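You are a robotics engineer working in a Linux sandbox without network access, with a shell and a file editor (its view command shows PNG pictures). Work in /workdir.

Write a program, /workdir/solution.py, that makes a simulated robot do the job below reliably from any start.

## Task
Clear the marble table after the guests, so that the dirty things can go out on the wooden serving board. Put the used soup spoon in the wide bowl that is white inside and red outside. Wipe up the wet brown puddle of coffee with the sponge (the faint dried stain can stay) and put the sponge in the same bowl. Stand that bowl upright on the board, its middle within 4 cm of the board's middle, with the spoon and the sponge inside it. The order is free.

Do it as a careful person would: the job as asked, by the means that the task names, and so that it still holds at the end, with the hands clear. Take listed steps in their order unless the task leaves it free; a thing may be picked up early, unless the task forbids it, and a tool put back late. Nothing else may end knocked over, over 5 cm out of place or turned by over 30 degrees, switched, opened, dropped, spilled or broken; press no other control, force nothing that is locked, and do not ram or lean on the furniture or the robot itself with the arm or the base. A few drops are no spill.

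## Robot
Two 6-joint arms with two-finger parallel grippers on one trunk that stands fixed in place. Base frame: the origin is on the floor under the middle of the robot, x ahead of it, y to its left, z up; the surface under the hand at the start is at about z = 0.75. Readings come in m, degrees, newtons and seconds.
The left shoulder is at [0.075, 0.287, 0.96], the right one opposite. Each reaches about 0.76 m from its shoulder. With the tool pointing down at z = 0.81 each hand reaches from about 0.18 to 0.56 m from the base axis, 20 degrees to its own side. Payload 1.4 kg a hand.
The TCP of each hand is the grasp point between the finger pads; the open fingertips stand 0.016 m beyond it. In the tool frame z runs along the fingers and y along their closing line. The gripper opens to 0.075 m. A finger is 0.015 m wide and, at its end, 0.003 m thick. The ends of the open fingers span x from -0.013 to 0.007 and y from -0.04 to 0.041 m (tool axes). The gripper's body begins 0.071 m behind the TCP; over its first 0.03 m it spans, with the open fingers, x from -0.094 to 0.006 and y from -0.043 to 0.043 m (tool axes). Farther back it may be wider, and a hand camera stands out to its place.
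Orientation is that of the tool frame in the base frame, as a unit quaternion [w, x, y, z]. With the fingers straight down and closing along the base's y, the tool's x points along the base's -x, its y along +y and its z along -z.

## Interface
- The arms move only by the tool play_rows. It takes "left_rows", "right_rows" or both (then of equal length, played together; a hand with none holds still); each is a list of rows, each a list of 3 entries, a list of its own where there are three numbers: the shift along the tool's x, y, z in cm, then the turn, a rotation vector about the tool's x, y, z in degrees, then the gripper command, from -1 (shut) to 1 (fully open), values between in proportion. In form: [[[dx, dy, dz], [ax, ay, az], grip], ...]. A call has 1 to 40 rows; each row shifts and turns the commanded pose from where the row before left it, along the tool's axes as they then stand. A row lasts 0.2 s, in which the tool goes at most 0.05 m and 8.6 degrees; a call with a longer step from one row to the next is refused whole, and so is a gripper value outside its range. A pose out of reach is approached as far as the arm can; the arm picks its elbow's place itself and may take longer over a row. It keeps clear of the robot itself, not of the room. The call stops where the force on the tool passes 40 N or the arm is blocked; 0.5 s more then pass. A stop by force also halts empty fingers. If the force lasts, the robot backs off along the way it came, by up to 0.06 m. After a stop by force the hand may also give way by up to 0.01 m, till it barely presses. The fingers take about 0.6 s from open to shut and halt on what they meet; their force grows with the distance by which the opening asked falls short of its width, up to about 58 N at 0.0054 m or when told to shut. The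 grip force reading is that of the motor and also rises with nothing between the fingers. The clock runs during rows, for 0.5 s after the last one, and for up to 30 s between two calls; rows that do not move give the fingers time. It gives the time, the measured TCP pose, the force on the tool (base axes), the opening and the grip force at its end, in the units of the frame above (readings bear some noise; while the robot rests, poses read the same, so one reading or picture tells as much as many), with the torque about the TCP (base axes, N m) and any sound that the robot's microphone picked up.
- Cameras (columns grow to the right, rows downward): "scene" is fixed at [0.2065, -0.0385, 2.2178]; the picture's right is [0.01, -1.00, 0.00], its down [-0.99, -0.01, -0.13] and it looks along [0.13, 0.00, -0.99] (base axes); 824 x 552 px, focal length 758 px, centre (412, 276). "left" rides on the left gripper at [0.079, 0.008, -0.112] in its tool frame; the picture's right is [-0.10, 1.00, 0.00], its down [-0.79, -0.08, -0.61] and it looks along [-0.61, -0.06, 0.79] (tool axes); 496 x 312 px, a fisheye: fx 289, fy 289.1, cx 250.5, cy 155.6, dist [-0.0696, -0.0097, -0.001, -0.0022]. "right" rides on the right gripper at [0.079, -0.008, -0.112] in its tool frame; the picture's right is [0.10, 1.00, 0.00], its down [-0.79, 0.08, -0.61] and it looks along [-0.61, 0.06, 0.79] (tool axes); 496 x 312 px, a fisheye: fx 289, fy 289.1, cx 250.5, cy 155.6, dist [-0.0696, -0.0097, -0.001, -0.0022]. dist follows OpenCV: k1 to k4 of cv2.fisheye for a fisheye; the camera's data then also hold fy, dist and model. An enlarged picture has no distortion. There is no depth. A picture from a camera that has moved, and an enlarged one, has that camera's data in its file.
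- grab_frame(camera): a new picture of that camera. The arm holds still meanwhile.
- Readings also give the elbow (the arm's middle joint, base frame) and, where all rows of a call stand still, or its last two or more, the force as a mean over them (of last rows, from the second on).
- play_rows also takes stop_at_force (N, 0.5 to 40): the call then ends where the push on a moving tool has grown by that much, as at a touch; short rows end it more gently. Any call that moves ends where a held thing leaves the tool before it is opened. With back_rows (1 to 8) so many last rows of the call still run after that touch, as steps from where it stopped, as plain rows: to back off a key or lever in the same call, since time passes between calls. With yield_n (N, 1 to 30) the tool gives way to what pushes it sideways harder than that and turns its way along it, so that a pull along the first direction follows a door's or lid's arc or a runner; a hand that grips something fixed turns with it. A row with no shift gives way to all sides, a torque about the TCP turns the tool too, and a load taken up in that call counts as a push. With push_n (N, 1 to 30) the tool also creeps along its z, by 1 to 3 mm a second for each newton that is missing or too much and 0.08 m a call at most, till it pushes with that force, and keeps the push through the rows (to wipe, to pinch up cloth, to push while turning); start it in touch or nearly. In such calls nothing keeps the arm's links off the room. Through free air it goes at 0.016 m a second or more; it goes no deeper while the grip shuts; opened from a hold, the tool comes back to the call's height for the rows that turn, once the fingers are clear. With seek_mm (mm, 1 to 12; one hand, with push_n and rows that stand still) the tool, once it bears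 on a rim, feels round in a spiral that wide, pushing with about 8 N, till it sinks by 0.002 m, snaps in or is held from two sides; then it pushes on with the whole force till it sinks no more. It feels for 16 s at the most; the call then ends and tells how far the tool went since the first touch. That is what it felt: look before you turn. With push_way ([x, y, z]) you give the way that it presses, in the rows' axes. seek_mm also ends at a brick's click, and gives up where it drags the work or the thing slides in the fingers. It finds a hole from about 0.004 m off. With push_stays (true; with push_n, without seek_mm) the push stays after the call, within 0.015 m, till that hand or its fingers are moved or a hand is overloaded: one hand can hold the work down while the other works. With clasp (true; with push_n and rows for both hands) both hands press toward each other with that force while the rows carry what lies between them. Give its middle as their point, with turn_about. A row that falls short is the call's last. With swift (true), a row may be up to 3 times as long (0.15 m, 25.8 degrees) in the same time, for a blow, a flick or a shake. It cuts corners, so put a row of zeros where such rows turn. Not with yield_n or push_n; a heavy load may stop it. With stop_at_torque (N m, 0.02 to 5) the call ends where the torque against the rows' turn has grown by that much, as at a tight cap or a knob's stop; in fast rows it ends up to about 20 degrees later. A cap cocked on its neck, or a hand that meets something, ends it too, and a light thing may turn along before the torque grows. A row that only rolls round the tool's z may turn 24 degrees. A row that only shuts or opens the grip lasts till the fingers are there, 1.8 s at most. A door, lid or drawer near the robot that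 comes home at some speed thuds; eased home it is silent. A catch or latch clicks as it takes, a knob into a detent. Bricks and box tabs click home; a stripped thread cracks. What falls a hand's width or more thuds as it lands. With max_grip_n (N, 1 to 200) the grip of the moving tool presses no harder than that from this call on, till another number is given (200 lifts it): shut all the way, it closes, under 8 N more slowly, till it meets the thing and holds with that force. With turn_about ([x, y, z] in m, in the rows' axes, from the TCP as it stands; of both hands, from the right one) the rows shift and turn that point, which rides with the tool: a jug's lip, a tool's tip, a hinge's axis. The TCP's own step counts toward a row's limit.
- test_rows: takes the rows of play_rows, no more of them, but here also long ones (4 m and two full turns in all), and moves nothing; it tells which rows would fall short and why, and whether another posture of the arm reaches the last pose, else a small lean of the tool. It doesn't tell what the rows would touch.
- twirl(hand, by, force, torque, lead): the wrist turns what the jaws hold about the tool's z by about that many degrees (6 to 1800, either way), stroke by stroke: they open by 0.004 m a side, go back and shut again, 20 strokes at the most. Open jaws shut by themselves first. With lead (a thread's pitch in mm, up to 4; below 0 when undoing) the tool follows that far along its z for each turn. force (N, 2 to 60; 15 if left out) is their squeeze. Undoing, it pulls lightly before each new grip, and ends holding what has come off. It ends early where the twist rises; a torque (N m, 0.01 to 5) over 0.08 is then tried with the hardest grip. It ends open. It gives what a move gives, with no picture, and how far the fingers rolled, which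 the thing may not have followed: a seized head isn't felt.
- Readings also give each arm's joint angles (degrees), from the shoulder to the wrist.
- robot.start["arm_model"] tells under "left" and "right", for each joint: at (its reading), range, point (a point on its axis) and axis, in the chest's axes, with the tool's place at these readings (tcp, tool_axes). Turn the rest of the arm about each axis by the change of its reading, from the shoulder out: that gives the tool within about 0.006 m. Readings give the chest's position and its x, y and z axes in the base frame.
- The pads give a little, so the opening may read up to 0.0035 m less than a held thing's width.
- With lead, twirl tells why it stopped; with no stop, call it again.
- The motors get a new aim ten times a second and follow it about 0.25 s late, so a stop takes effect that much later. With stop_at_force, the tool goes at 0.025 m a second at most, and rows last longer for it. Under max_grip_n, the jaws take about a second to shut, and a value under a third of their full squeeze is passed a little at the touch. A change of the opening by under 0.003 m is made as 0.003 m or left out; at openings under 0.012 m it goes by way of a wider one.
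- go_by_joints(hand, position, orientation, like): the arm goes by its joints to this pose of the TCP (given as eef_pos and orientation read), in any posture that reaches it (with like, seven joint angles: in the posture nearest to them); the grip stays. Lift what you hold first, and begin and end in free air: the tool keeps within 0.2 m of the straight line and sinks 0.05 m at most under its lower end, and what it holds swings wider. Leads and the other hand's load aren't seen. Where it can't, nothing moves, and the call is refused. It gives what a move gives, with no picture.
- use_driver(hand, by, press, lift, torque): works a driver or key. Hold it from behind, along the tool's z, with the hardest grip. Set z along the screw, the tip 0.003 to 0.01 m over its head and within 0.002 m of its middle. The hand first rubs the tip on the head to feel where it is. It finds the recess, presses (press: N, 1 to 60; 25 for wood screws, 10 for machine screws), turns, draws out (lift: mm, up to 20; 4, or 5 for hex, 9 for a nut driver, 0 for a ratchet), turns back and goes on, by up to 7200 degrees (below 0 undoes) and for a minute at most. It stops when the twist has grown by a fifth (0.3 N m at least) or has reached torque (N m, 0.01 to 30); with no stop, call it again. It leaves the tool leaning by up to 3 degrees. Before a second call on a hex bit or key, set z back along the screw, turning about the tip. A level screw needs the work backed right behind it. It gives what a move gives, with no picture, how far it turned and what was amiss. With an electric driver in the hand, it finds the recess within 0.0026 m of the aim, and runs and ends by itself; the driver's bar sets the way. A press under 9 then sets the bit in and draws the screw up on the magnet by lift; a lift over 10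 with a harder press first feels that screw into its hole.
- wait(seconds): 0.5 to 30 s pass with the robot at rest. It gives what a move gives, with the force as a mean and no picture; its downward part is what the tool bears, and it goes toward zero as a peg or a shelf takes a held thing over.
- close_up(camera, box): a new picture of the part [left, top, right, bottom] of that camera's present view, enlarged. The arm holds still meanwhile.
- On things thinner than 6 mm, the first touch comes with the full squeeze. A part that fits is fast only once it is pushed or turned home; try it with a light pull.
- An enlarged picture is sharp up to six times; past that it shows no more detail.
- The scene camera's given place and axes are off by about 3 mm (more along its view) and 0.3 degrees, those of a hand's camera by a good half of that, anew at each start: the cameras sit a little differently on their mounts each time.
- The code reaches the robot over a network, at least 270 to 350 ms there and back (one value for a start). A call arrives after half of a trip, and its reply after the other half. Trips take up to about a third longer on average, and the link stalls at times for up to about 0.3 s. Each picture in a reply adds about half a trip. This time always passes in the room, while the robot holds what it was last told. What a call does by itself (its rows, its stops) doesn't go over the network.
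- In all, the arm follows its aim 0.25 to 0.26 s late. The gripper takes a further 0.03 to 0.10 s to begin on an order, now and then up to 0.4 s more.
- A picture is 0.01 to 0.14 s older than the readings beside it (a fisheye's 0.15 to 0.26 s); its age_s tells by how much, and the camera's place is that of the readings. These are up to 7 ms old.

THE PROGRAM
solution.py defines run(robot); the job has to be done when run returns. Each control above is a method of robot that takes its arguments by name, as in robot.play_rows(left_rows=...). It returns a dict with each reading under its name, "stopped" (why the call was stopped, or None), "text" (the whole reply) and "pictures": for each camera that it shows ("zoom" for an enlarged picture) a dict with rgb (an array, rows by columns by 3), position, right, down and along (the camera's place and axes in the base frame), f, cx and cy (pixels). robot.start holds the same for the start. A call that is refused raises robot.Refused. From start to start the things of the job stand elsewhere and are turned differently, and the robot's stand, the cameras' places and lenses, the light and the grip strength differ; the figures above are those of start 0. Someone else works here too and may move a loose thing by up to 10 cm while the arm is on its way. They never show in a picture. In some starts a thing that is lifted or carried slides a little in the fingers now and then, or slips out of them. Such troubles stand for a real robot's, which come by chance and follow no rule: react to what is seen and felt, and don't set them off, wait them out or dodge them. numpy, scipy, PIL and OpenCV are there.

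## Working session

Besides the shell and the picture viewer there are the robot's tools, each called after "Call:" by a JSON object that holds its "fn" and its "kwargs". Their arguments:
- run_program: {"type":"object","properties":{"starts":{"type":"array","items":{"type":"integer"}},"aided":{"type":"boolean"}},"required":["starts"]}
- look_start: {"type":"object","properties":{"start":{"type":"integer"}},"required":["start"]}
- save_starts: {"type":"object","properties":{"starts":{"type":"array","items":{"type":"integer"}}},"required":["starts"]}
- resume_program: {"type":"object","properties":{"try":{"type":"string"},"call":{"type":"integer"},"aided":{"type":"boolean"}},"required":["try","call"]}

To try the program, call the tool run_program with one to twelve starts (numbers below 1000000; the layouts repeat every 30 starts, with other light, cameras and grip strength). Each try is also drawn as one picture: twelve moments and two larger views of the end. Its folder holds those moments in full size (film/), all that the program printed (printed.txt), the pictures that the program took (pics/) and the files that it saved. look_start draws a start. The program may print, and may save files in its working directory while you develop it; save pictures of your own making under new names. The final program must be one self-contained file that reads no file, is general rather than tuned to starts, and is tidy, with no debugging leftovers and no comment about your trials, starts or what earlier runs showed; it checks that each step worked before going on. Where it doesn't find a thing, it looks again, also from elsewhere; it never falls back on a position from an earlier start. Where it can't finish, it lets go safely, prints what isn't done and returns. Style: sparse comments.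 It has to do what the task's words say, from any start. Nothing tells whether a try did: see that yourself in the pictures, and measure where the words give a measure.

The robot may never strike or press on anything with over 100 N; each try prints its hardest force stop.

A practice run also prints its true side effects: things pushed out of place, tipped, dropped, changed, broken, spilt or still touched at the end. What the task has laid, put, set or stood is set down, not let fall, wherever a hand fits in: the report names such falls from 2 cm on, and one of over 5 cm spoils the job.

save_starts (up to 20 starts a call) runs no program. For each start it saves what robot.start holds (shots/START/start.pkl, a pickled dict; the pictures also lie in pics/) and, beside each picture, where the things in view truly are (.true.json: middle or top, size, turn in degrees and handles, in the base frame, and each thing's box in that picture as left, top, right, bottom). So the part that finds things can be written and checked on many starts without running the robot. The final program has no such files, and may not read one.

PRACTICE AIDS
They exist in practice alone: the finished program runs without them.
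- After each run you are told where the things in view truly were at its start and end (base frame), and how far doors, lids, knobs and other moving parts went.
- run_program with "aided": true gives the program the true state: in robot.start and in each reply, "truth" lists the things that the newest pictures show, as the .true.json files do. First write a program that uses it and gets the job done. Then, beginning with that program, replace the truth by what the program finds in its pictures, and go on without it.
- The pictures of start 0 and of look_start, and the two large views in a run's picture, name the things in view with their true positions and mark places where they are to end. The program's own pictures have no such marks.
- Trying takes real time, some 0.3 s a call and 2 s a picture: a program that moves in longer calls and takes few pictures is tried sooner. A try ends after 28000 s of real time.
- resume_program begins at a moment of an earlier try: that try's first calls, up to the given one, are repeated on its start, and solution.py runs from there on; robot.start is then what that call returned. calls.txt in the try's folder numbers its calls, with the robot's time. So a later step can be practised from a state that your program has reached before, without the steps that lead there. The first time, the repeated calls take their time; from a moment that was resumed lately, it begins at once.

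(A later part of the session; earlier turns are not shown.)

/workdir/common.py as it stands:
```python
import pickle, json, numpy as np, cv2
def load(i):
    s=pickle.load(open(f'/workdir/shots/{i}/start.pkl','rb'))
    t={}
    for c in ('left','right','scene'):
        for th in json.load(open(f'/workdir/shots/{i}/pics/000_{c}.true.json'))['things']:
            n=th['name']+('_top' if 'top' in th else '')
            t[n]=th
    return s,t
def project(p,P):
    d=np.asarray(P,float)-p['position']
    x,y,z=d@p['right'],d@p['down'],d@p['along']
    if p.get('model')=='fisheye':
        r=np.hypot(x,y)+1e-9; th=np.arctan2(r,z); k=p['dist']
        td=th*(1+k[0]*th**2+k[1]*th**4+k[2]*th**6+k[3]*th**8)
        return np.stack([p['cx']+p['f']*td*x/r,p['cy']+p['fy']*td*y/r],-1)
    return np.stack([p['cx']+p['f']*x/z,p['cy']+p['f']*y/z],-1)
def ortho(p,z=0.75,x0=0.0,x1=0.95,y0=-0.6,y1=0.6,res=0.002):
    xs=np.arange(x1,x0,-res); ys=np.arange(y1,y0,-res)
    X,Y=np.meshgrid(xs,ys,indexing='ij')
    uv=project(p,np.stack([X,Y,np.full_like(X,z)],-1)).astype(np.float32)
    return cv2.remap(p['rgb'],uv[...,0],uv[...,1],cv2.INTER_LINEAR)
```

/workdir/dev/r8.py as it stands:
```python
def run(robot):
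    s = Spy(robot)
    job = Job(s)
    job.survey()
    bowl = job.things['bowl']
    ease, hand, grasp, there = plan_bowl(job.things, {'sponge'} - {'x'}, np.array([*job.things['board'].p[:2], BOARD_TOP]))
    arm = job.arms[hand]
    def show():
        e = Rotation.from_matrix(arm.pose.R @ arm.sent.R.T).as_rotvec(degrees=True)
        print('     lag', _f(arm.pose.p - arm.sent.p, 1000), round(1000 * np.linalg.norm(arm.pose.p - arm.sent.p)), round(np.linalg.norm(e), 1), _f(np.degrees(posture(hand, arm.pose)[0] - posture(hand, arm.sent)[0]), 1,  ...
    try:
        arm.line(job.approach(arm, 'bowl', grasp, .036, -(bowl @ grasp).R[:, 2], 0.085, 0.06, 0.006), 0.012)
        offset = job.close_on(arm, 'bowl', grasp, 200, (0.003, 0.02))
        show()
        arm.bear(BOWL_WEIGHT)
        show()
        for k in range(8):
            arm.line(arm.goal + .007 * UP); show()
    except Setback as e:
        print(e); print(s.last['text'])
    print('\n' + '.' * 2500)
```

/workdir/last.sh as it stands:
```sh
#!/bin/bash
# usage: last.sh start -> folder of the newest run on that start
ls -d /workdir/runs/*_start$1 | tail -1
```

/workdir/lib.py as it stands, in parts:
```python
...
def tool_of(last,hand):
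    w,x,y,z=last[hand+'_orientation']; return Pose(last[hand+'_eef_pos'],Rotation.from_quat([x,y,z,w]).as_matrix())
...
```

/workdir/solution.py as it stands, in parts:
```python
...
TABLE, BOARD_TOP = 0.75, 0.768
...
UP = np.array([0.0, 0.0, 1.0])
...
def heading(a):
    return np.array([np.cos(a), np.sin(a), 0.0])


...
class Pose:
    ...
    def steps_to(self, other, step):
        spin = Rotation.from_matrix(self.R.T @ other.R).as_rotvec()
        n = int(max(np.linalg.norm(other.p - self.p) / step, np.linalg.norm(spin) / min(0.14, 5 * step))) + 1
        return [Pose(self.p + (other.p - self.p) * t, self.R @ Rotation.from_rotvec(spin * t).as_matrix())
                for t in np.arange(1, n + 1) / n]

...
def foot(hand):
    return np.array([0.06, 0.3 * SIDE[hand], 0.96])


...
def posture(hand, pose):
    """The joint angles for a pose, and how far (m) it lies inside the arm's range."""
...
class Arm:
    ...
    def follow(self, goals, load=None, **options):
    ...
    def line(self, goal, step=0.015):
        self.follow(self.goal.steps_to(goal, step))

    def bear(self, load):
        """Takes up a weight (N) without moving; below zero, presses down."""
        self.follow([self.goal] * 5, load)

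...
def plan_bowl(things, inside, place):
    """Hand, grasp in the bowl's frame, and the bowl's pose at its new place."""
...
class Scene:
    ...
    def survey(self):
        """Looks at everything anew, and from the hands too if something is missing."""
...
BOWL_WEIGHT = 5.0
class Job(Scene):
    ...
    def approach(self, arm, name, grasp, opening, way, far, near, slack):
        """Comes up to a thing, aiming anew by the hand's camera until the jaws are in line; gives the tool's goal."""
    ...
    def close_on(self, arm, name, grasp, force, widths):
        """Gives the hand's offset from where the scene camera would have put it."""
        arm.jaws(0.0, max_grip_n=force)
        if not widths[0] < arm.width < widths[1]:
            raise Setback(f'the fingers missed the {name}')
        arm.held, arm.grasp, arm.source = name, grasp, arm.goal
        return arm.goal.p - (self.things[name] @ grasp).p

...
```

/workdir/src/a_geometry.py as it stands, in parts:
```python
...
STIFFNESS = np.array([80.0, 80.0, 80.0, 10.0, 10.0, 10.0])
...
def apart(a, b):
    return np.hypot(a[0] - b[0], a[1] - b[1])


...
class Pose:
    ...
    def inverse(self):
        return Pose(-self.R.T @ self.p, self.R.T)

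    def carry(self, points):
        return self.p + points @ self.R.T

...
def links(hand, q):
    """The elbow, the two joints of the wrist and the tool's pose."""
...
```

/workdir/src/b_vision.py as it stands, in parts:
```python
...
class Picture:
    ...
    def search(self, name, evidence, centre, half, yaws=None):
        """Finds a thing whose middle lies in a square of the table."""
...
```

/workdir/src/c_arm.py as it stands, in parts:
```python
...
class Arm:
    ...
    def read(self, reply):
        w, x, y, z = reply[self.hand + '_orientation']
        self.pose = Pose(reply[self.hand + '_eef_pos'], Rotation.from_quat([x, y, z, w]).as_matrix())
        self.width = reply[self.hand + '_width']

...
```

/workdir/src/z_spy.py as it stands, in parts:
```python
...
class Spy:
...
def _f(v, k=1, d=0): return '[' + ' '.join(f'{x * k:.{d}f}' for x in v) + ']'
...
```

Call:
{"fn": "resume_program", "kwargs": {"try": "022_start102", "call": 52, "aided": true}}

```text
start 102: the program ran to its end; ended at 132 s after 15 calls; force stops 0; side effects: noodle bowl is still touched; dish sponge was laid on the spill, not wiped over it; picture: runs/030_start102/film.png
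truly, at the start (base frame, m): soup spoon middle [0.399, -0.092, 0.759], turned -64.0 degrees; noodle bowl middle [0.545, 0.028, 0.792], turned 44.0 degrees; sponge middle [0.476, 0.289, 0.766]; wooden serving board top [0.73, -0.114, 0.768], turned -125.0 degrees
truly, at the end (base frame, m): soup spoon middle [0.473, -0.041, 0.759], turned -57.0 degrees; noodle bowl middle [0.572, 0.165, 0.797], turned 67.0 degrees; sponge middle [0.476, 0.289, 0.766]; wooden serving board top [0.73, -0.114, 0.768], turned -125.0 degrees; wooden serving board middle [0.73, -0.114, 0.759], turned -125.0 degrees
..........................................................................................................................................................................................................................................................................................................................................................................................................................................................................................................................................................................................................................................................................................................................................................................................................................................................................................................................................................................................................................................................................................................................................................................................................................................................................................................................................................................................................................................................................................................................................................................................................................................................................................................................................................................................................................................................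.........................................................................................................................................................................................................................................................................................................................................................................................................................................................................................................................................................................................................................................................................................................................................
```

```bash
cd /workdir && grep -v '^\.\.\.' $(./last.sh 102)/printed.txt | cut -c1-200
```

```text
#1 pic scene survey spoon[473 -41 759]t13y-57 bowl[575 163 792]t0y62 sponge[476 289 766]top0.782
#2 pic zoom look_into_bowl
#3 pic zoom survey
== survey {'bowl': ('[578 152 750]', 0), 'board': ('[734 -124 750]', 55), 'sponge': ('[479 279 750]', 164), 'spoon': ('[476 -50 750]', -57)} in  coffee 4757 sponge 
   bowl:1.49 board:0.94 bowl:1.48 handle:0.02 sponge:0.00 edge:0.00 sponge:0.98 edge:0.93 spoon:0.93 
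-- plan_bowl  ease 0.90 right 0.2s 
#4 112s r travel<approach p[483 48 900] err[-1 1 -0] rot[-0.0 0.1 0.0] F[-3 -4 0] w36.1 g0 
#5 pic scene bowl_is_gone board[730 -114 759]t0y-125
   found [578 152 750] yaw 0 shift [0 0] sure 1.56
#6 114s r line<approach p[494 59 874] err[-2 1 -1] rot[-0.0 0.3 0.1] F[-4 -4 0] w36.1 g0 
#7 pic right sight
   found [578 184 766] yaw -0 shift [0 32] sure 0.69
#8 119s r line<approach p[506 97 868] err[2 -1 2] rot[0.0 -0.6 -0.1] F[-6 -6 0] w36.1 g0 
#9 pic right sight
   found [576 184 765] yaw -0 shift [-2 32] sure 0.72
#10 124s r line<run p[525 121 815] err[-0 -1 -0] rot[0.1 0.1 -0.3] F[-9 -10 3] w36.1 g0 
#11 126s r jaws<close_on p[532 126 824] err[7 4 9] rot[1.2 -1.2 -0.8] F[0 -1 3] w10.3 g51 
     lag [8 3 14] 17 2.3 [-0.3 -0.7 -0.8 -0.7 -0.2 -0.1] qsent [46.6 61.4 60.5 23.7 -1.0 88.4] [0.28, -0.09, 0.07]
#12 128s r bear<run p[534 126 826] err[9 4 11] rot[1.5 -2.0 -0.9] F[-4 -4 -2] w10.3 g51 
     lag [-14 -18 -38] 44 7.1 [-0.3 1.6 1.2 4.3 0.3 -0.5] qsent [46.6 58.9 58.9 17.6 -1.9 89.0] [-0.06, 0.11, -0.03]
#13 129s r line<run p[534 126 828] err[8 4 6] rot[1.5 -2.0 -0.9] F[1 2 -6] w10.3 g51 
     lag [-15 -18 -56] 61 8.1 [-0.3 3.2 1.7 3.2 0.3 -0.6] qsent [46.6 57.1 58.4 18.9 -1.9 89.0] [-0.06, 0.02, -0.04]
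#14 130s r line<run p[531 124 830] err[5 2 1] rot[0.7 -1.3 -1.0] F[4 4 -7] w10.3 g51 
     lag [-17 -20 -62] 67 9.3 [-0.2 3.4 1.8 4.1 0.2 -0.7] qsent [46.6 56.5 57.9 20.0 -1.9 89.0] [-0.12, 0.04, 0.01]
#15 132s r line<run p[526 121 828] err[0 0 0] rot[0.0 0.0 0.0] F[-1 -1 -0] w10.3 g51 the right arm was stopped: stopped in row 1 (right hand): the arm was blocked; the commanded pose is now the measur
the right arm was stopped: stopped in row 1 (right hand): the arm was blocked; the commanded pose is now the measured one
time: 131.5
left_eef_pos: [0.1998, 0.4503, 1.0]
left_orientation: [0.004, -0.391, 0.921, 0.002]
left_ft_force: [1.1, 0.3, 0.2]
left_ft_torque: [-0.02, -0.02, 0.0]
left_width: 0.0464
left_grip_force: 0.1
left_joint angles: [-46.8, -5.3, 0.0, 105.0, 79.8, 90.1, -0.8]
left_elbow: [0.0572, 0.297, 1.2231]
right_eef_pos: [0.5264, 0.1206, 0.8283]
right_orientation: [-0.275, 0.879, -0.372, 0.117]
right_ft_force: [-0.9, -0.6, -0.1]
right_ft_torque: [0.13, 0.0, 0.03]
right_width: 0.0103
right_grip_force: 50.7
right_joint angles: [46.4, 59.7, 0.0, 59.7, 25.8, 91.4, -88.1]
right_elbow: [0.231, -0.1201, 1.0931]
right joints allow a turn about the tool's z of: [210.0, -20.0]
chest position: [-0.0002, -0.0001, 0.9601]
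chest axes: [[1.0, 0.0, 0.0], [0.0, 1.0, 0.0], [0.0, 0.0, 1.0]]
stops so far: 1
stopped in row 1 (right hand): the arm was blocked; the commanded pose is now the measured one
```

```bash
cd /workdir && cat > dev/r9.py <<'EOF'

def run(robot):
    s = Spy(robot)
    job = Job(s)
    job.survey()
    bowl = job.things['bowl']
    ease, hand, grasp, there = plan_bowl(job.things, set(), np.array([*job.things['board'].p[:2], BOARD_TOP]))
    arm = job.arms[hand]
    def show():
        e = Rotation.from_matrix(arm.pose.R @ arm.sent.R.T).as_rotvec(degrees=True)
        print('     lag', _f(arm.pose.p - arm.sent.p, 1000), round(1000 * np.linalg.norm(arm.pose.p - arm.sent.p)), round(np.linalg.norm(e), 1), _f(np.degrees(posture(hand, arm.pose)[0] - posture(hand, arm.sent)[0]), 1, 1), 'qsent', _f(np.degrees(posture(hand, arm.sent)[0]), 1, 1), s.last[hand + '_ft_torque'])
    try:
        arm.line(job.approach(arm, 'bowl', grasp, .036, -(bowl @ grasp).R[:, 2], 0.085, 0.06, 0.006), 0.012)
        offset = job.close_on(arm, 'bowl', grasp, 200, (0.003, 0.02))
        show()
        arm.bear(BOWL_WEIGHT)
        show()
        arm.line(arm.goal + .055 * UP, .0125); show()
        for pose in arm.goal.steps_to(there @ grasp + offset + .036 * UP, .05):
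            arm.line(pose, .0125); show()
        out = heading(np.arctan2(*(there.p - foot(hand))[1::-1]))
        for k in range(4):
            arm.line(arm.goal + .012 * out); show()
        for k in range(4):
            arm.line(arm.goal + .007 * UP); show()
    except Setback as e:
        print(e); print(s.last['text'])
    print('\n' + '.' * 2500)
EOF
cat src/[a-e]_*.py src/z_spy.py dev/r9.py > solution.py
python3 - <<'EOF'
from common import *
import numpy as np
for i in range(20):
    s,T=load(i)[:2]
    b=[t for t in (T if isinstance(T,list) else T.values()) if 'board' in t['name']][0]
    p=b.get('top') or b.get('centre')
    print(i,p,round(min(np.hypot(p[0]-.06,p[1]-.3*k) for k in (1,-1)),3))
EOF
```

```text
0 [0.52, -0.222, 0.768] 0.467
1 [0.446, -0.249, 0.768] 0.389
2 [0.528, -0.264, 0.768] 0.469
3 [0.417, -0.249, 0.768] 0.361
4 [0.522, -0.304, 0.768] 0.462
5 [0.551, -0.219, 0.768] 0.498
6 [0.624, -0.173, 0.768] 0.578
7 [0.414, -0.205, 0.768] 0.367
8 [0.52, -0.247, 0.768] 0.463
9 [0.404, -0.256, 0.768] 0.347
10 [0.408, -0.333, 0.768] 0.35
11 [0.522, -0.252, 0.768] 0.464
12 [0.73, -0.114, 0.768] 0.695
13 [0.448, -0.256, 0.768] 0.39
14 [0.534, -0.349, 0.768] 0.477
15 [0.556, -0.204, 0.768] 0.505
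16 [0.547, -0.239, 0.768] 0.491
17 [0.395, -0.22, 0.768] 0.344
18 [0.575, -0.236, 0.768] 0.519
19 [0.389, -0.171, 0.768] 0.353
```

Call:
{"fn": "resume_program", "kwargs": {"try": "022_start102", "call": 3, "aided": true}}

```text
start 102: the program ran to its end; ended at 53 s after 26 calls; force stops 0; side effects: noodle bowl is still touched; dish sponge was laid on the spill, not wiped over it; picture: runs/031_start102/film.png
truly, at the start (base frame, m): soup spoon middle [0.399, -0.092, 0.759], turned -64.0 degrees; noodle bowl middle [0.545, 0.028, 0.792], turned 44.0 degrees; sponge middle [0.476, 0.289, 0.766]; wooden serving board top [0.73, -0.114, 0.768], turned -125.0 degrees
truly, at the end (base frame, m): soup spoon middle [0.399, -0.092, 0.759], turned -64.0 degrees; noodle bowl middle [0.721, -0.104, 0.818], turned 38.0 degrees; sponge middle [0.476, 0.289, 0.766]; wooden serving board top [0.73, -0.114, 0.768], turned -125.0 degrees; wooden serving board middle [0.73, -0.114, 0.759], turned -125.0 degrees
......................................................................................................................................................................................................................................................................................................................................................................................................................................................................................................................................................................................................................................................................................................................................................................................................................................................................................................................................................................................................................................................................................................................................................................................................................................................................................................................................................................................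.............................................................................................................................................................................................................................................................................................................................................................................................................................................................................................................................................................................................................................................................................................................................................................................................................................................................................................................................................................................................................................................................................................................................................................................................................
```

```bash
cd /workdir && grep -v '^\.\.\.' $(./last.sh 102)/printed.txt | cut -c1-200; cat common.py | head -30
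```

```text
#1 pic scene survey spoon[399 -92 759]t0y-64 bowl[545 28 792]t0y44 sponge[476 289 766]top0.782
#2 pic zoom look_into_bowl
#3 pic zoom survey
== survey {'bowl': ('[548 18 750]', 0), 'board': ('[733 -124 750]', 54), 'sponge': ('[479 279 750]', 164), 'spoon': ('[402 -102 750]', -66)} in  coffee 6120 sponge 
   bowl:1.53 board:0.95 bowl:1.57 handle:0.03 sponge:0.00 edge:0.00 sponge:0.97 edge:0.94 spoon:0.89 
-- plan_bowl  ease 0.92 right 0.2s 
#4 17s r travel<approach p[429 -60 900] err[-1 -0 -0] rot[-0.4 -0.3 -0.0] F[1 -1 0] w36.1 g0 
#5 pic scene bowl_is_gone board[730 -114 759]t0y-125
   found [546 18 750] yaw 0 shift [-2 0] sure 1.56
#6 19s r line<approach p[444 -49 876] err[-0 2 1] rot[0.0 -0.5 0.2] F[-5 -6 -1] w36.1 g0 
#7 pic right sight
   found [550 44 764] yaw -0 shift [2 26] sure 0.59
#8 24s r line<approach p[456 -20 865] err[-0 -1 0] rot[-0.0 0.1 -0.1] F[-3 -5 0] w36.1 g0 
#9 pic right sight
   found [548 47 762] yaw -0 shift [0 29] sure 0.63
#10 29s r line<run p[484 1 813] err[1 -0 0] rot[-0.1 0.0 -0.2] F[-4 -3 2] w36.1 g0 
#11 31s r jaws<close_on p[493 4 822] err[9 2 9] rot[0.9 -1.5 -0.4] F[-1 -1 3] w10.3 g51 
     lag [6 3 13] 15 2.1 [0.1 -0.9 -0.6 -0.5 -0.9 -0.0] qsent [42.0 40.7 100.3 4.8 -6.4 80.0] [0.19, -0.07, 0.04]
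#12 33s r bear<run p[494 4 824] err[11 3 11] rot[1.0 -2.2 -0.4] F[-1 -0 -2] w10.3 g51 
     lag [-18 -14 -27] 36 6.6 [0.1 1.0 1.0 4.7 0.4 -0.4] qsent [42.0 38.7 98.9 -0.9 -8.1 80.6] [-0.18, 0.29, -0.07]
#13 35s r line<run p[488 -0 868] err[4 -2 0] rot[-0.1 -0.5 -0.2] F[3 4 -8] w10.3 g51 
     lag [-22 -16 -50] 57 9.3 [0.1 2.8 1.9 4.6 0.8 -0.4] qsent [42.0 31.1 95.1 9.7 -8.1 80.6] [-0.23, 0.22, 0.0]
#14 36s r line<run p[522 -25 870] err[3 -1 2] rot[0.1 -0.7 -0.2] F[-2 -0 -6] w10.3 g51 
     lag [-24 -13 -38] 47 8.0 [0.3 1.2 2.4 4.5 0.7 -0.6] qsent [37.1 35.0 90.5 11.2 -7.0 82.1] [-0.19, 0.23, -0.08]
#15 38s r line<run p[556 -51 871] err[2 -2 3] rot[0.4 -0.6 0.1] F[-6 -4 -7] w10.3 g51 
     lag [-26 -12 -39] 48 8.1 [0.1 0.9 2.7 4.5 1.1 -0.4] qsent [32.6 38.5 84.5 13.5 -6.0 83.4] [-0.15, 0.18, -0.08]
#16 40s r line<run p[592 -73 872] err[2 0 5] rot[0.4 -0.4 0.3] F[-11 -6 -5] w10.3 g51 
     lag [-26 -8 -39] 47 8.4 [0.2 1.2 1.8 5.4 1.1 -0.5] qsent [28.4 42.9 76.8 16.6 -5.2 84.4] [-0.03, 0.2, 0.12]
#17 42s r line<run p[627 -99 873] err[3 -0 6] rot[0.6 -1.0 0.2] F[-13 -5 -5] w10.3 g51 
     lag [-26 -6 -40] 48 8.0 [0.2 0.9 2.7 4.4 1.0 -0.5] qsent [24.5 48.3 67.0 20.9 -4.7 85.1] [-0.1, 0.16, -0.01]
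#18 44s r line<run p[662 -123 873] err[3 0 6] rot[0.3 -1.0 0.3] F[-15 -6 -4] w10.3 g51 
     lag [-25 -3 -42] 49 8.2 [0.3 1.1 2.4 4.6 0.8 -0.4] qsent [21.0 55.3 53.7 26.9 -4.3 85.6] [-0.1, 0.18, -0.04]
#19 45s r line<run p[674 -120 873] err[3 1 6] rot[0.3 -1.1 0.2] F[-14 -6 -6] w10.3 g51 
     lag [-24 -2 -42] 49 8.2 [0.4 1.4 2.0 4.8 0.7 -0.5] qsent [20.8 59.5 45.8 30.7 -4.2 85.7] [-0.09, 0.15, -0.04]
#20 46s r line<run p[684 -118 872] err[1 -1 5] rot[0.2 -0.6 0.1] F[-16 -5 -5] w10.3 g51 
     lag [-25 -4 -45] 51 8.7 [0.3 1.0 2.8 4.8 0.7 -0.6] qsent [20.7 64.7 35.4 35.7 -4.1 85.8] [-0.09, 0.13, -0.01]
#21 47s r line<run p[699 -114 880] err[4 1 14] rot[0.7 -2.1 0.1] F[-9 -4 -3] w10.3 g51 
     lag [-20 -1 -36] 42 7.2 [0.4 -0.3 4.5 3.0 0.6 -0.7] qsent [20.5 74.5 16.0 45.4 -4.0 85.9] [-0.07, 0.12, -0.01]
#22 48s r line<run p[698 -115 869] err[-8 -4 2] rot[0.4 -0.9 0.1] F[2 1 -5] w10.3 g51 
     lag [-23 -2 -47] 53 8.9 [0.3 3.7 -2.2 7.4 0.8 -0.7] qsent [20.4 74.7 16.0 44.5 -4.0 86.0] [-0.16, 0.31, -0.05]
#23 49s r line<run p[695 -117 874] err[-11 -5 1] rot[0.2 -0.6 0.2] F[10 4 -7] w10.3 g51 
     lag [-24 -3 -61] 66 9.9 [0.3 1.2 5.5 3.3 0.7 -0.5] qsent [20.4 72.8 16.0 45.8 -4.0 86.0] [-0.18, 0.39, -0.04]
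#24 50s r line<run p[693 -117 880] err[-13 -6 -1] rot[0.2 -0.6 0.2] F[6 2 -6] w10.3 g51 
     lag [-24 -3 -62] 66 9.9 [0.3 0.1 7.9 1.9 0.7 -0.5] qsent [20.4 72.0 16.0 46.6 -4.0 86.0] [-0.13, 0.27, 0.0]
#25 52s r line<run p[692 -118 886] err[-14 -7 -2] rot[0.2 -0.6 0.2] F[-3 -2 -7] w10.3 g51 
     lag [-24 -3 -62] 66 9.9 [0.3 0.3 7.5 2.1 0.8 -0.5] qsent [20.4 71.3 16.0 47.3 -4.0 86.0] [-0.13, 0.26, -0.07]
#26 53s r line<run p[668 -125 859] err[0 0 0] rot[0.0 0.0 0.0] F[0 -0 -2] w10.3 g51 the right arm was stopped: stopped in row 1 (right hand): the arm was blocked; the commanded pose is now the measure
the right arm was stopped: stopped in row 1 (right hand): the arm was blocked; the commanded pose is now the measured one
time: 53.0
left_eef_pos: [0.1973, 0.4502, 1.0001]
left_orientation: [0.0, -0.39, 0.921, 0.005]
left_ft_force: [-0.8, -0.9, 0.0]
left_ft_torque: [-0.02, 0.03, 0.02]
left_width: 0.0749
left_grip_force: 0.1
left_joint angles: [-46.9, -5.4, 0.0, 105.1, 80.1, 90.5, -1.1]
left_elbow: [0.0569, 0.296, 1.2232]
right_eef_pos: [0.6676, -0.1246, 0.8587]
right_orientation: [-0.195, 0.771, -0.588, 0.146]
right_ft_force: [0.2, -0.2, -2.5]
right_ft_torque: [-0.16, 0.14, 0.01]
right_width: 0.0103
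right_grip_force: 50.9
right_joint angles: [20.7, 72.0, 0.0, 25.1, 54.8, 92.3, -85.2]
right_elbow: [0.3143, -0.2041, 1.041]
right joints allow a turn about the tool's z of: [0.0, -30.0]
chest position: [-0.0001, -0.0001, 0.9601]
chest axes: [[1.0, 0.0, -0.0002], [0.0, 1.0, 0.0], [0.0002, 0.0, 1.0]]
stops so far: 1
stopped in row 1 (right hand): the arm was blocked; the commanded pose is now the measured one

import pickle, json, numpy as np, cv2
def load(i):
    s=pickle.load(open(f'/workdir/shots/{i}/start.pkl','rb'))
    t={}
    for c in ('left','right','scene'):
        for th in json.load(open(f'/workdir/shots/{i}/pics/000_{c}.true.json'))['things']:
            n=th['name']+('_top' if 'top' in th else '')
            t[n]=th
    return s,t
def project(p,P):
    d=np.asarray(P,float)-p['position']
    x,y,z=d@p['right'],d@p['down'],d@p['along']
    if p.get('model')=='fisheye':
        r=np.hypot(x,y)+1e-9; th=np.arctan2(r,z); k=p['dist']
        td=th*(1+k[0]*th**2+k[1]*th**4+k[2]*th**6+k[3]*th**8)
        return np.stack([p['cx']+p['f']*td*x/r,p['cy']+p['fy']*td*y/r],-1)
    return np.stack([p['cx']+p['f']*x/z,p['cy']+p['f']*y/z],-1)
def ortho(p,z=0.75,x0=0.0,x1=0.95,y0=-0.6,y1=0.6,res=0.002):
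    xs=np.arange(x1,x0,-res); ys=np.arange(y1,y0,-res)
    X,Y=np.meshgrid(xs,ys,indexing='ij')
    uv=project(p,np.stack([X,Y,np.full_like(X,z)],-1)).astype(np.float32)
    return cv2.remap(p['rgb'],uv[...,0],uv[...,1],cv2.INTER_LINEAR)
```

```bash
cd /workdir && cat > t31.py <<'EOF'
from lib import *
import re
rows=[]
for d in sorted(glob.glob('runs/02[0-2]_start*')):
    L=open(d+'/printed.txt').read().split('\n')
    try: fr=pickle.load(open(d+'/frames.pkl','rb'))
    except Exception: continue
    for i,l in enumerate(L):
        if 'bear<place_bowl' in l:
            g=lambda s,k: np.array([float(x) for x in re.search(k+r'\[([^\]]*)\]',s)[1].split()])
            n=int(l.split()[0][1:]); hand={'l':'left','r':'right'}[l.split()[2]]
            f=[f for f in fr if f['n']<n and f['who'][0]=='sight'][-1]
            tool=tool_of(f['last'],hand)
            before,after=L[i-2],L[i-1]
            dp=g(after,' p')-g(before,' p')
            y=tool.R[:,1]*np.sign(tool.R[2,1])
            goal=Pose(g(before,' p')/1000,tool.R)
            q=posture(hand,goal)[0]
            out=-tool.R[:,2].copy(); out[2]=0; out/=np.linalg.norm(out)
            centre=goal.p-0.075*out-0.055*UP; at=goal.inverse().carry(centre)
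            h=[links(hand,q+dq)[1].carry(at)[2] for dq in np.vstack([np.eye(6)*1e-3,np.zeros(6)])]
            qq=q+5*(np.array(h[:6])-h[6])/1e-3/STIFFNESS
            c=links(hand,qq)[1]
            lag=np.linalg.norm(c.p-goal.p); rot=np.degrees(np.linalg.norm(Rotation.from_matrix(c.R@goal.R.T).as_rotvec()))
            print(d[5:],hand[0],'shift along normal %.1f'%(dp@y),'w',re.search(r' w(\S+)',after)[1],'lag %.0f rot %.1f'%(lag*1000,rot),'reach %.2f'%apart(centre,foot(hand)),'lift err',g(L[i+1],'err'),'BLOCKED' if 'blocked' in L[i+1] else '')
            rows.append(dp@y)
print(np.mean(rows),np.std(rows))
EOF
python3 t31.py
```

```text
020_start13 r shift along normal 11.3 w 9.8 lag 57 rot 9.7 reach 0.63 lift err [ 1.  1. -2.] 
020_start14 r shift along normal 8.5 w 11.2 lag 51 rot 9.4 reach 0.54 lift err [ 2. -1.  2.] 
020_start18 r shift along normal 4.0 w 10.8 lag 54 rot 9.6 reach 0.58 lift err [ 7.  5. 10.] 
020_start31 r shift along normal 6.3 w 10.1 lag 59 rot 9.9 reach 0.66 lift err [ 3.  3. -1.] 
020_start33 r shift along normal 7.5 w 10.2 lag 62 rot 10.0 reach 0.68 lift err [ 3.  1. -2.] 
020_start36 r shift along normal 15.6 w 9.9 lag 55 rot 9.6 reach 0.60 lift err [5. 2. 3.] 
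020_start37 r shift along normal 2.8 w 11.5 lag 55 rot 9.7 reach 0.59 lift err [ 1. -0. -1.] 
020_start40 r shift along normal 7.9 w 10.4 lag 46 rot 8.7 reach 0.49 lift err [-0.  1.  1.] 
020_start42 r shift along normal 11.0 w 11.8 lag 55 rot 9.7 reach 0.58 lift err [-3. -1. -3.] 
020_start43 r shift along normal 7.6 w 10.1 lag 57 rot 9.6 reach 0.63 lift err [ 1.  0. -0.] 
020_start46 r shift along normal 1.3 w 12.1 lag 56 rot 9.8 reach 0.60 lift err [-1. -0. -2.] 
020_start8 r shift along normal 6.7 w 10.8 lag 56 rot 9.7 reach 0.60 lift err [-4. -1. -3.] 
022_start102 l shift along normal 4.4 w 10.6 lag 52 rot 9.3 reach 0.56 lift err [ 2. -2. -2.] 
022_start102 r shift along normal 11.6 w 10.3 lag 65 rot 10.5 reach 0.71 lift err [0. 0. 0.] BLOCKED
022_start102 r shift along normal 13.6 w 9.9 lag 63 rot 10.3 reach 0.68 lift err [0. 0. 0.] BLOCKED
022_start102 r shift along normal 14.1 w 10.3 lag 61 rot 10.1 reach 0.64 lift err [-1. -1. -7.] 
022_start14 r shift along normal 11.6 w 10.4 lag 52 rot 9.4 reach 0.54 lift err [ 2. -0.  1.] 
022_start39 r shift along normal 6.9 w 10.4 lag 46 rot 8.5 reach 0.56 lift err [ 0. -2. -3.] 
022_start42 r shift along normal 11.0 w 10.1 lag 53 rot 9.3 reach 0.59 lift err [ 0. -1. -5.] 
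022_start44 r shift along normal 10.2 w 10.6 lag 51 rot 9.3 reach 0.54 lift err [3. 0. 2.] 
022_start60 r shift along normal 8.8 w 10.1 lag 57 rot 9.7 reach 0.61 lift err [-1.  1. -3.] 
022_start62 r shift along normal 10.8 w 10.3 lag 56 rot 9.8 reach 0.60 lift err [ 3.  3. -1.] 
022_start64 r shift along normal 6.0 w 11.2 lag 59 rot 9.7 reach 0.67 lift err [ 1. -2. -4.] 
022_start65 r shift along normal 11.3 w 10.2 lag 62 rot 10.1 reach 0.68 lift err [ 3. -0. -3.] 
022_start66 r shift along normal 10.4 w 10.7 lag 55 rot 9.6 reach 0.59 lift err [ 3.  0. -0.] 
022_start68 r shift along normal 3.4 w 10.4 lag 54 rot 9.4 reach 0.59 lift err [ 2. -0. -2.] 
022_start72 r shift along normal 2.7 w 12.2 lag 46 rot 8.3 reach 0.59 lift err [ 1. -0. -4.] 
8.418891103469138 3.6923519503475206
```

```bash
cd /workdir && python3 - <<'EOF'
s=open('dev/r8.py').read()
s=s.replace('''        for k in range(8):
            arm.line(arm.goal + .007 * UP); show()
''','''        g = arm.goal
        arm.follow(g.steps_to(g + .066 * UP, .0125) + [g + .06 * UP, g + .054 * UP]); show()
        arm.follow([arm.goal] * 3); show()
        g = arm.goal
        arm.follow(g.steps_to(g + .04 * UP, .004) + [g + .035 * UP, g + .03 * UP]); show()
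        arm.line(arm.goal + -.03 * UP, .0125); show()
        arm.line(arm.goal + .03 * UP, .0125); show()
        arm.line(arm.goal + .007 * UP, .0125); show()
        arm.line(arm.goal + .007 * UP, .0125); show()
''')
open('dev/r10.py','w').write(s)
EOF
cat src/[a-e]_*.py src/z_spy.py dev/r10.py > solution.py
```

```text
(no output)
```

Call:
{"fn": "resume_program", "kwargs": {"try": "022_start102", "call": 52, "aided": true}}

```text
start 102: the program ran to its end; ended at 141 s after 19 calls; force stops 0; side effects: noodle bowl is still touched; dish sponge was laid on the spill, not wiped over it; picture: runs/032_start102/film.png
truly, at the start (base frame, m): soup spoon middle [0.399, -0.092, 0.759], turned -64.0 degrees; noodle bowl middle [0.545, 0.028, 0.792], turned 44.0 degrees; sponge middle [0.476, 0.289, 0.766]; wooden serving board top [0.73, -0.114, 0.768], turned -125.0 degrees
truly, at the end (base frame, m): soup spoon middle [0.473, -0.041, 0.759], turned -57.0 degrees; noodle bowl middle [0.57, 0.162, 0.87], turned 66.0 degrees; sponge middle [0.476, 0.289, 0.766]; wooden serving board top [0.73, -0.114, 0.768], turned -125.0 degrees; wooden serving board middle [0.73, -0.114, 0.759], turned -125.0 degrees
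................................................................................................................................................................................................................................................................................................................................................................................................................................................................................................................................................................................................................................................................................................................................................................................................................................................................................................................................................................................................................................................................................................................................................................................................................................................................................................................................................................................................................................................................................................................................................................................................................................................................................................................................................................................................................................................................................................................................................................................................................................................................................................................................................................................................................................................................................................................................................................................................................................................................................................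...................................................................................................
```

```bash
cd /workdir && grep -v '^\.\.\.' $(./last.sh 102)/printed.txt | cut -c1-200 | sed -n '15,40p'
```

```text
   found [575 180 767] yaw -0 shift [-3 28] sure 0.72
#10 124s r line<run p[525 118 818] err[-0 -1 -1] rot[-0.0 0.1 -0.2] F[-6 -7 2] w36.1 g0 
#11 126s r jaws<close_on p[530 122 827] err[5 2 8] rot[1.2 -1.4 -0.5] F[-2 -3 3] w10.6 g51 
     lag [5 2 13] 14 2.1 [-0.2 -1.2 0.5 -1.4 -0.2 -0.1] qsent [46.3 60.4 61.6 23.2 -0.9 88.8] [0.26, -0.08, 0.04]
#12 128s r bear<run p[532 123 830] err[7 4 12] rot[1.1 -1.8 -0.6] F[1 2 -2] w10.6 g51 
     lag [-17 -18 -38] 45 7.8 [-0.1 1.3 1.3 5.2 0.4 -0.5] qsent [46.3 58.0 60.0 17.1 -1.8 89.4] [-0.18, 0.3, -0.03]
#13 130s r run<<module> p[526 118 867] err[1 -1 -6] rot[-0.1 -0.1 -0.2] F[5 6 -3] w10.6 g51 
     lag [-19 -18 -50] 57 9.3 [-0.1 2.0 2.0 5.2 0.9 -0.4] qsent [46.3 54.2 55.5 26.1 -1.8 89.4] [-0.32, 0.29, 0.05]
#14 132s r run<<module> p[526 118 866] err[1 -1 -6] rot[-0.2 -0.1 -0.2] F[3 3 -4] w10.6 g51 
     lag [-19 -18 -51] 57 9.4 [-0.1 2.1 1.8 5.4 0.9 -0.4] qsent [46.3 54.2 55.5 26.1 -1.8 89.4] [-0.3, 0.27, 0.01]
#15 135s r run<<module> p[527 118 898] err[2 -1 -5] rot[-0.0 -0.2 -0.2] F[7 7 -3] w11.0 g51 
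     lag [-17 -18 -56] 62 9.8 [-0.2 2.5 2.1 5.1 1.0 -0.3] qsent [46.3 52.5 50.5 32.1 -1.8 89.4] [-0.3, 0.2, 0.01]
#16 137s r line<run p[526 119 874] err[1 -1 1] rot[0.2 -0.5 -0.1] F[-10 -10 -5] w11.0 g51 
     lag [-19 -18 -43] 51 8.7 [-0.1 1.2 2.2 5.3 0.9 -0.3] qsent [46.3 54.2 55.5 26.1 -1.8 89.4] [-0.1, 0.12, 0.07]
#17 138s r line<run p[528 120 901] err[3 1 -1] rot[0.1 -0.4 -0.2] F[-2 -2 -8] w11.0 g51 
     lag [-17 -16 -64] 68 10.4 [-0.1 3.4 1.8 5.2 0.9 -0.4] qsent [46.3 51.9 49.7 32.7 -1.8 89.4] [-0.17, 0.14, 0.03]
#18 140s r line<run p[527 119 906] err[2 0 -4] rot[-0.0 -0.2 -0.2] F[-1 -1 -7] w11.0 g51 
     lag [-17 -17 -66] 71 10.7 [-0.1 3.4 2.0 5.2 1.0 -0.4] qsent [46.3 51.8 48.2 34.2 -1.8 89.4] [-0.21, 0.11, 0.01]
#19 141s r line<run p[527 119 913] err[2 -0 -4] rot[-0.1 -0.2 -0.1] F[-1 -2 -8] w11.0 g51 
     lag [-17 -16 -66] 70 10.7 [-0.2 3.3 2.3 5.0 1.0 -0.2] qsent [46.3 51.8 46.7 35.7 -1.8 89.4] [-0.18, 0.14, 0.0]
```

```bash
cd /workdir && grep -v '^\.\.\.' runs/022_start39/printed.txt | cut -c1-200 | sed -n '/^#7[0-9] /,/^#125 /p'; for d in runs/02[0-2]_start*; do awk -v d=$d '/plan_pick sponge/{s=1} /plan_pick spoon|plan_bowl/{s=0} s&&/jaws<close_on/{printf "%s %s ", d, $0; getline; print $0}' $d/printed.txt | sed 's/rot\[[^]]*\] F\[[^]]*\]//g; s/jaws<close_on//; s/line<take//' | cut -c6-190; done
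```

```text
#70 pic left sight
   found [658 142 750] yaw 37 shift [8 -12] sure 1.00
#71 137s l line<approach p[680 119 818] err[-0 -2 -2] rot[-0.4 -0.0 -0.2] F[-11 5 2] w0.0 g41 
#72 pic left sight
   found [657 141 750] yaw 36 shift [-1 -1] sure 1.00
#73 139s l line<draw_sponge_near p[680 118 796] err[1 -2 2] rot[-0.1 -0.3 -0.1] F[-10 3 3] w0.0 g42 
#74 141s l bear<draw_sponge_near p[678 118 790] err[-1 -2 -4] rot[-0.1 0.4 -0.5] F[6 -3 3] w0.0 g42 
#75 144s l line<draw_sponge_near p[611 157 791] err[1 -4 -3] rot[-0.2 0.1 -0.5] F[6 -3 0] w0.0 g42 
#76 146s l bear<draw_sponge_near p[616 158 796] err[5 -3 1] rot[-0.6 -1.2 -0.7] F[-2 0 0] w0.0 g42 
#77 147s l line<draw_sponge_near p[612 160 841] err[1 -1 -4] rot[-0.0 0.3 -0.6] F[1 -1 -3] w0.0 g42 
#78 154s l travel<park p[199 450 1000] err[-1 0 0] rot[0.3 0.4 -0.1] F[3 2 0] w0.0 g42 
#79 pic scene survey sponge[588 192 766]top0.782
#80 pic zoom look_into_bowl
#81 pic zoom survey
== survey {'bowl': ('[412 -256 768]', 0), 'board': ('[397 -262 750]', 12), 'spoon': ('[429 -310 826]', 108), 'sponge': ('[585 188 750]', 43)} in {'spoon'} coffee 4690 sponge 
   bowl:1.77 board:0.81 bowl:1.84 handle:0.44 sponge:0.00 edge:0.00 sponge:1.00 edge:0.99 
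-- plan_pick sponge ease 0.83 left 0.0s uses 16 best 1.00
-- plan_pick sponge ease 0.83 left 0.0s uses 9 best 1.00
#82 161s l travel<approach p[580 182 876] err[1 -1 1] rot[-0.4 -0.5 -0.0] F[-12 4 -2] w74.8 g0 
#83 162s l line<approach p[578 181 843] err[-1 -2 -2] rot[-0.1 -0.1 0.1] F[-3 2 0] w74.8 g0 
#84 pic left sight
   found [602 192 750] yaw 42 shift [18 4] sure 1.00
#85 164s l line<approach p[597 187 812] err[1 1 2] rot[-0.5 -0.3 0.1] F[-10 3 1] w74.8 g0 
#86 pic left sight
   found [596 190 750] yaw 41 shift [-6 -2] sure 1.00
#87 166s l line<approach p[586 186 799] err[-4 2 -11] rot[0.6 1.5 -0.1] F[12 -4 -3] w74.8 g0 
#88 pic left sight sponge[587 192 766]top0.782
   found [595 190 750] yaw 43 shift [-1 0] sure 1.00
#89 168s l line<approach p[589 186 807] err[-1 1 -3] rot[0.4 0.2 -0.1] F[4 -1 -1] w74.8 g0 
#90 pic left sight
   found [595 190 750] yaw 46 shift [0 1] sure 1.00
#91 171s l line<touch_down p[593 182 776] err[4 -2 10] rot[-0.1 -1.0 0.1] F[-9 3 1] w74.8 g0 
#92 172s l line<touch_down p[594 182 775] err[5 -2 15] rot[-0.2 -1.4 0.1] F[-6 3 2] w75.0 g0 
#93 173s l line<take p[593 183 792] err[3 -1 7] rot[0.0 -0.5 0.1] F[2 -0 -2] w74.8 g0 
#94 178s l jaws<close_on p[597 182 803] err[8 -3 19] rot[-0.4 -2.0 0.2] F[8 -3 0] w24.2 g8 
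#95 180s l line<take p[592 183 828] err[2 -2 8] rot[-0.0 -0.9 0.0] F[-8 3 -3] w17.2 g7 
#96 181s l travel<rub p[592 182 831] err[0 0 0] rot[0.0 0.0 0.0] F[-6 3 -1] w0.0 g6 the left arm was stopped: stopped in row 1 (left hand): the held thing left the tool; the commanded pose is now the 
the left arm was stopped: stopped in row 1 (left hand): the held thing left the tool; the commanded pose is now the measured one
#97 183s l recover<run p[570 160 898] err[0 -0 -4] rot[-0.1 0.1 -0.2] F[9 -4 -1] w0.0 g5 
#98 187s l travel<park p[199 450 997] err[-1 -0 -3] rot[0.0 -0.1 -0.2] F[4 3 2] w0.0 g5 
#99 pic scene survey sponge[598 175 766]top0.782
#100 pic zoom look_into_bowl
#101 pic zoom survey
== survey {'bowl': ('[412 -256 768]', 0), 'board': ('[397 -262 750]', 12), 'spoon': ('[428 -310 826]', 106), 'sponge': ('[595 171 750]', 29)} in {'spoon'} coffee 4735 sponge 
   bowl:1.78 board:0.81 bowl:1.84 handle:0.44 sponge:0.00 edge:0.00 sponge:1.00 edge:0.99 
-- plan_pick sponge ease 0.88 left 0.0s uses 16 best 1.00
-- plan_pick sponge ease 0.88 left 0.0s uses 9 best 1.00
#102 194s l travel<approach p[589 165 875] err[1 -2 0] rot[-0.2 -0.5 -0.1] F[-10 4 0] w75.0 g0 
#103 195s l line<approach p[588 164 845] err[0 -3 0] rot[0.2 -0.3 -0.1] F[-1 1 2] w75.0 g0 
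#104 pic left sight
   found [614 174 750] yaw 29 shift [20 3] sure 1.00
#105 197s l line<approach p[608 172 811] err[1 2 1] rot[-0.3 -0.2 0.4] F[-13 4 -1] w75.0 g0 
#106 pic left sight
   found [608 172 750] yaw 27 shift [-6 -2] sure 1.00
#107 200s l line<touch_down p[601 168 775] err[1 -0 9] rot[-0.2 0.1 -0.0] F[6 -2 7] w74.8 g0 
#108 201s l line<touch_down p[601 168 775] err[1 -0 15] rot[-0.2 0.1 -0.2] F[6 -2 8] w74.8 g0 
#109 202s l line<take p[598 168 778] err[-2 -0 -6] rot[0.1 0.6 -0.3] F[0 1 -2] w75.0 g0 
#110 206s l jaws<close_on p[598 165 784] err[-2 -3 0] rot[-0.2 0.6 -0.9] F[-2 0 -2] w41.2 g8 
#111 208s l line<take p[597 166 812] err[-3 -2 -7] rot[0.1 1.3 -0.7] F[-1 0 -3] w41.2 g7 
#112 212s l travel<rub p[382 119 822] err[-2 -2 -2] rot[0.2 0.4 0.0] F[4 -2 -2] w41.2 g7 
#113 213s l line<rub p[381 120 800] err[-3 -2 -4] rot[0.1 0.5 -0.0] F[-5 3 2] w41.2 g7 
#114 215s l line<touch_down p[385 119 791] err[1 -2 2] rot[-0.1 -0.2 -0.3] F[0 -1 2] w41.2 g7 
#115 216s l line<touch_down p[385 119 785] err[1 -2 1] rot[-0.1 -0.2 -0.3] F[0 -1 2] w41.2 g7 
#116 217s l line<touch_down p[386 118 782] err[1 -3 4] rot[-0.3 -0.6 -0.4] F[-0 0 4] w41.2 g8 
#117 218s l line<touch_down p[387 118 779] err[3 -3 7] rot[-0.5 -0.8 -0.3] F[-2 0 6] w41.2 g8 
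#118 220s l rub<use p[384 119 780] err[0 -2 1] rot[0.0 0.4 -0.6] F[0 -1 1] w41.2 g8 
#119 223s l line<rub p[437 229 774] err[-14 -8 -5] rot[-1.5 3.0 -1.1] F[-5 -2 4] w41.2 g8 
#120 225s l line<rub p[440 226 774] err[-27 -1 -6] rot[-0.4 6.1 0.0] F[-7 1 8] w39.6 g8 
#121 228s l line<rub p[403 124 778] err[3 13 -1] rot[2.3 -0.4 1.5] F[2 2 2] w39.6 g9 
#122 230s l line<rub p[406 123 775] err[-10 20 -4] rot[3.9 2.3 1.3] F[-5 6 8] w39.8 g9 
#123 233s l line<rub p[467 210 775] err[-15 -8 -4] rot[-1.6 3.4 -1.1] F[0 -3 4] w37.2 g9 
#124 235s l bear<rub p[479 215 780] err[-3 -3 1] rot[-0.8 1.0 -0.7] F[-4 -1 2] w37.2 g9 
#125 237s l line<rub p[484 217 817] err[1 -1 3] rot[-0.4 -0.2 -0.2] F[1 -0 -3] w37.0 g8 
020_start13 #78 143s l  p[598 298 771] err[2 -1 0]  w48.6 g7  #79 145s l  p[597 299 801] err[1 -0 -5]  w45.8 g7 
020_start13 #116 218s r  p[300 122 779] err[2 1 1]  w43.0 g8  #117 220s r  p[298 120 810] err[1 -2 -3]  w43.0 g8 
020_start14 #74 134s l  p[551 209 774] err[5 -0 1]  w40.3 g7  #75 136s l  p[548 210 804] err[1 1 -4]  w37.6 g7 
020_start14 #116 214s r  p[418 17 793] err[2 4 10]  w32.2 g7  #117 216s r  p[417 14 822] err[0 1 3]  w29.5 g7 
020_start18 #73 122s l  p[537 178 784] err[3 -4 6]  w38.2 g7  #74 124s l  p[533 179 813] err[0 -4 1]  w34.4 g8 
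020_start18 #115 206s r  p[304 70 784] err[4 4 5]  w35.6 g8  #116 208s r  p[303 70 816] err[2 4 2]  w31.8 g8 
020_start31 #90 157s l  p[566 260 785] err[6 -2 9]  w31.7 g8  #91 159s l  p[562 261 813] err[2 -1 2]  w30.0 g8 
020_start31 #129 230s r  p[339 70 782] err[1 0 5]  w41.3 g8  #130 232s r  p[338 68 811] err[-0 -2 -1]  w39.6 g8 
020_start33 #84 154s l  p[572 224 789] err[3 -0 4]  w27.6 g8  #85 155s l  p[570 224 818] err[1 -0 -2]  w25.2 g8 
020_start33 #123 227s r  p[343 75 775] err[1 1 1]  w44.7 g7  #124 229s r  p[342 74 805] err[0 -0 -5]  w40.5 g8 
020_start36 #108 196s l  p[523 300 777] err[3 -3 2]  w41.6 g7  #109 197s l  p[520 301 808] err[1 -3 -2]  w40.0 g7 
020_start36 #152 277s r  p[426 87 797] err[5 5 13]  w29.8 g7  #153 279s r  p[422 84 823] err[2 2 4]  w28.2 g8 
020_start37 #98 162s l  p[526 218 779] err[1 0 2]  w40.6 g7  #99 164s l  p[524 216 809] err[-1 -1 -3]  w37.9 g7 
020_start37 #138 239s r  p[344 87 778] err[1 2 -0]  w45.0 g7  #139 242s r  p[344 86 814] err[1 -0 1]  w45.8 g7 
020_start40 #85 145s r  p[582 -95 772] err[0 -3 -1]  w41.7 g7  #86 146s r  p[582 -95 803] err[0 -3 -5]  w40.3 g7 
020_start40 #111 193s l  p[499 -46 782] err[3 -2 5]  w37.5 g7  #112 194s l  p[496 -44 808] err[1 0 -3]  w35.8 g7 
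020_start40 #151 265s r  p[422 -10 782] err[2 0 5]  w41.7 g8  #152 266s r  p[420 -10 811] err[0 -0 -2]  w40.0 g7 
020_start42 #55 100s l  p[472 291 778] err[1 -0 3]  w44.0 g7  #56 103s l  p[470 290 809] err[-1 -1 -2]  w44.0 g7 
020_start42 #103 193s l  p[423 195 781] err[4 -1 7]  w37.2 g7  #104 195s l  p[420 195 811] err[1 -0 2]  w34.2 g7 
020_start42 #139 265s l  p[426 219 780] err[4 -1 5]  w34.7 g7  #140 267s l  p[424 219 811] err[2 -1 2]  w31.4 g8 
020_start43 #81 134s l  p[586 287 781] err[4 1 8]  w33.0 g8  #82 136s l  p[583 286 809] err[1 1 1]  w30.2 g8 
020_start43 #124 221s r  p[344 60 778] err[1 2 2]  w44.6 g8  #125 223s r  p[343 58 810] err[0 -0 -1]  w46.1 g8 
020_start46 #87 151s l  p[523 325 776] err[2 -1 2]  w41.2 g7  #88 153s l  p[520 325 808] err[-1 -2 -2]  w38.5 g8 
020_start46 #127 234s r  p[375 90 793] err[2 4 9]  w32.8 g7  #128 236s r  p[372 87 822] err[-1 0 3]  w28.6 g8 
020_start8 #83 144s l  p[613 194 774] err[2 0 -2]  w42.6 g8  #84 146s l  p[610 194 805] err[-0 1 -6]  w38.6 g8 
020_start8 #126 226s r  p[386 22 779] err[1 -1 2]  w42.6 g8  #127 227s r  p[386 22 810] err[1 -2 -2]  w39.8 g7 
022_start102 #84 162s l  p[462 297 774] err[6 -0 6]  w35.3 g8  #85 164s l  p[459 297 804] err[3 0 1]  w33.4 g7 
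022_start102 #124 248s l  p[290 262 782] err[3 -0 6]  w32.3 g8  #125 250s l  p[287 262 812] err[-0 -1 2]  w29.3 g8 
022_start14 #77 153s l  p[549 212 775] err[2 3 3]  w38.0 g7  #78 155s l  p[548 212 806] err[2 2 -1]  w38.0 g8 
022_start14 #117 229s r  p[416 9 779] err[1 -0 0]  w42.7 g8  #118 230s r  p[414 7 811] err[-1 -2 -3]  w42.7 g7 
022_start39 #94 178s l  p[597 182 803] err[8 -3 19]  w24.2 g8  #95 180s l  p[592 183 828] err[2 -2 8]  w17.2 g7 
022_start39 #110 206s l  p[598 165 784] err[-2 -3 0]  w41.2 g8  #111 208s l  p[597 166 812] err[-3 -2 -7]  w41.2 g7 
022_start39 #153 285s r  p[353 88 778] err[1 -1 2]  w43.2 g7  #154 287s r  p[353 87 808] err[1 -2 -3]  w41.6 g8 
022_start42 #48 85s l  p[475 291 780] err[4 -0 4]  w42.0 g8  #49 87s l  p[472 291 809] err[1 -0 -2]  w40.3 g8 
022_start42 #89 173s l  p[426 216 778] err[2 -0 4]  w35.0 g8  #90 175s l  p[424 216 810] err[1 -0 0]  w31.6 g8 
022_start44 #76 143s l  p[551 212 776] err[3 5 3]  w38.4 g8  #77 145s l  p[548 214 804] err[1 6 -4]  w35.7 g8 
022_start44 #119 223s r  p[451 17 784] err[-0 1 3]  w40.5 g7  #120 225s r  p[451 16 816] err[-1 1 -0]  w37.7 g8 
022_start60 #88 164s l  p[611 204 774] err[-0 -0 0]  w41.0 g8  #89 166s l  p[608 204 802] err[-3 -0 -7]  w38.3 g8 
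022_start60 #130 246s r  p[342 53 777] err[2 1 -1]  w42.1 g6  #131 248s r  p[341 52 809] err[1 -0 -4]  w39.4 g7 
022_start62 #111 225s l  p[557 220 779] err[1 0 1]  w42.4 g7  #112 227s l  p[556 220 808] err[-1 -0 -5]  w39.5 g8 
022_start62 #154 312s r  p[300 137 784] err[-0 1 3]  w42.4 g8  #155 314s r  p[300 136 816] err[-0 1 -1]  w39.5 g8 
022_start64 #100 192s l  p[568 204 781] err[4 -1 5]  w36.9 g8  #101 194s l  p[566 205 808] err[2 -0 -3]  w36.9 g8 
022_start64 #140 271s r  p[347 84 780] err[2 2 2]  w43.3 g8  #141 273s r  p[346 81 811] err[1 -1 -3]  w43.3 g7 
022_start65 #77 141s l  p[634 249 779] err[5 -1 3]  w39.4 g7  #78 143s l  p[632 249 810] err[3 -1 -1]  w36.7 g8 
022_start65 #121 218s r  p[355 132 782] err[-2 -1 -4]  w42.1 g7  #122 220s r  p[355 133 813] err[-2 1 -7]  w39.2 g7 
022_start66 #76 139s l  p[519 309 777] err[3 1 3]  w39.7 g8  #77 141s l  p[517 310 807] err[1 2 -2]  w38.0 g8 
022_start66 #119 221s r  p[453 138 789] err[0 2 5]  w36.8 g7  #120 223s r  p[449 133 806] err[-4 -4 -13]  w33.6 g7 
022_start68 #79 131s l  p[614 195 783] err[1 1 6]  w35.9 g8  #80 133s l  p[612 196 811] err[-1 1 -1]  w32.9 g8 
022_start68 #119 207s r  p[396 34 777] err[1 -1 -0]  w44.8 g7  #120 208s r  p[396 34 810] err[1 -1 -2]  w39.2 g8 
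022_start72 #47 83s l  p[470 288 775] err[0 -1 -1]  w47.8 g7  #48 85s l  p[471 289 808] err[2 -0 -3]  w44.8 g7 
022_start72 #92 181s l  p[376 -2 779] err[2 -0 2]  w43.4 g7  #93 182s l  p[374 0 809] err[1 2 -3]  w40.2 g7 
022_start72 #129 255s l  p[391 255 778] err[3 0 4]  w35.0 g7  #130 257s l  p[390 255 811] err[2 0 2]  w31.8 g8 
```

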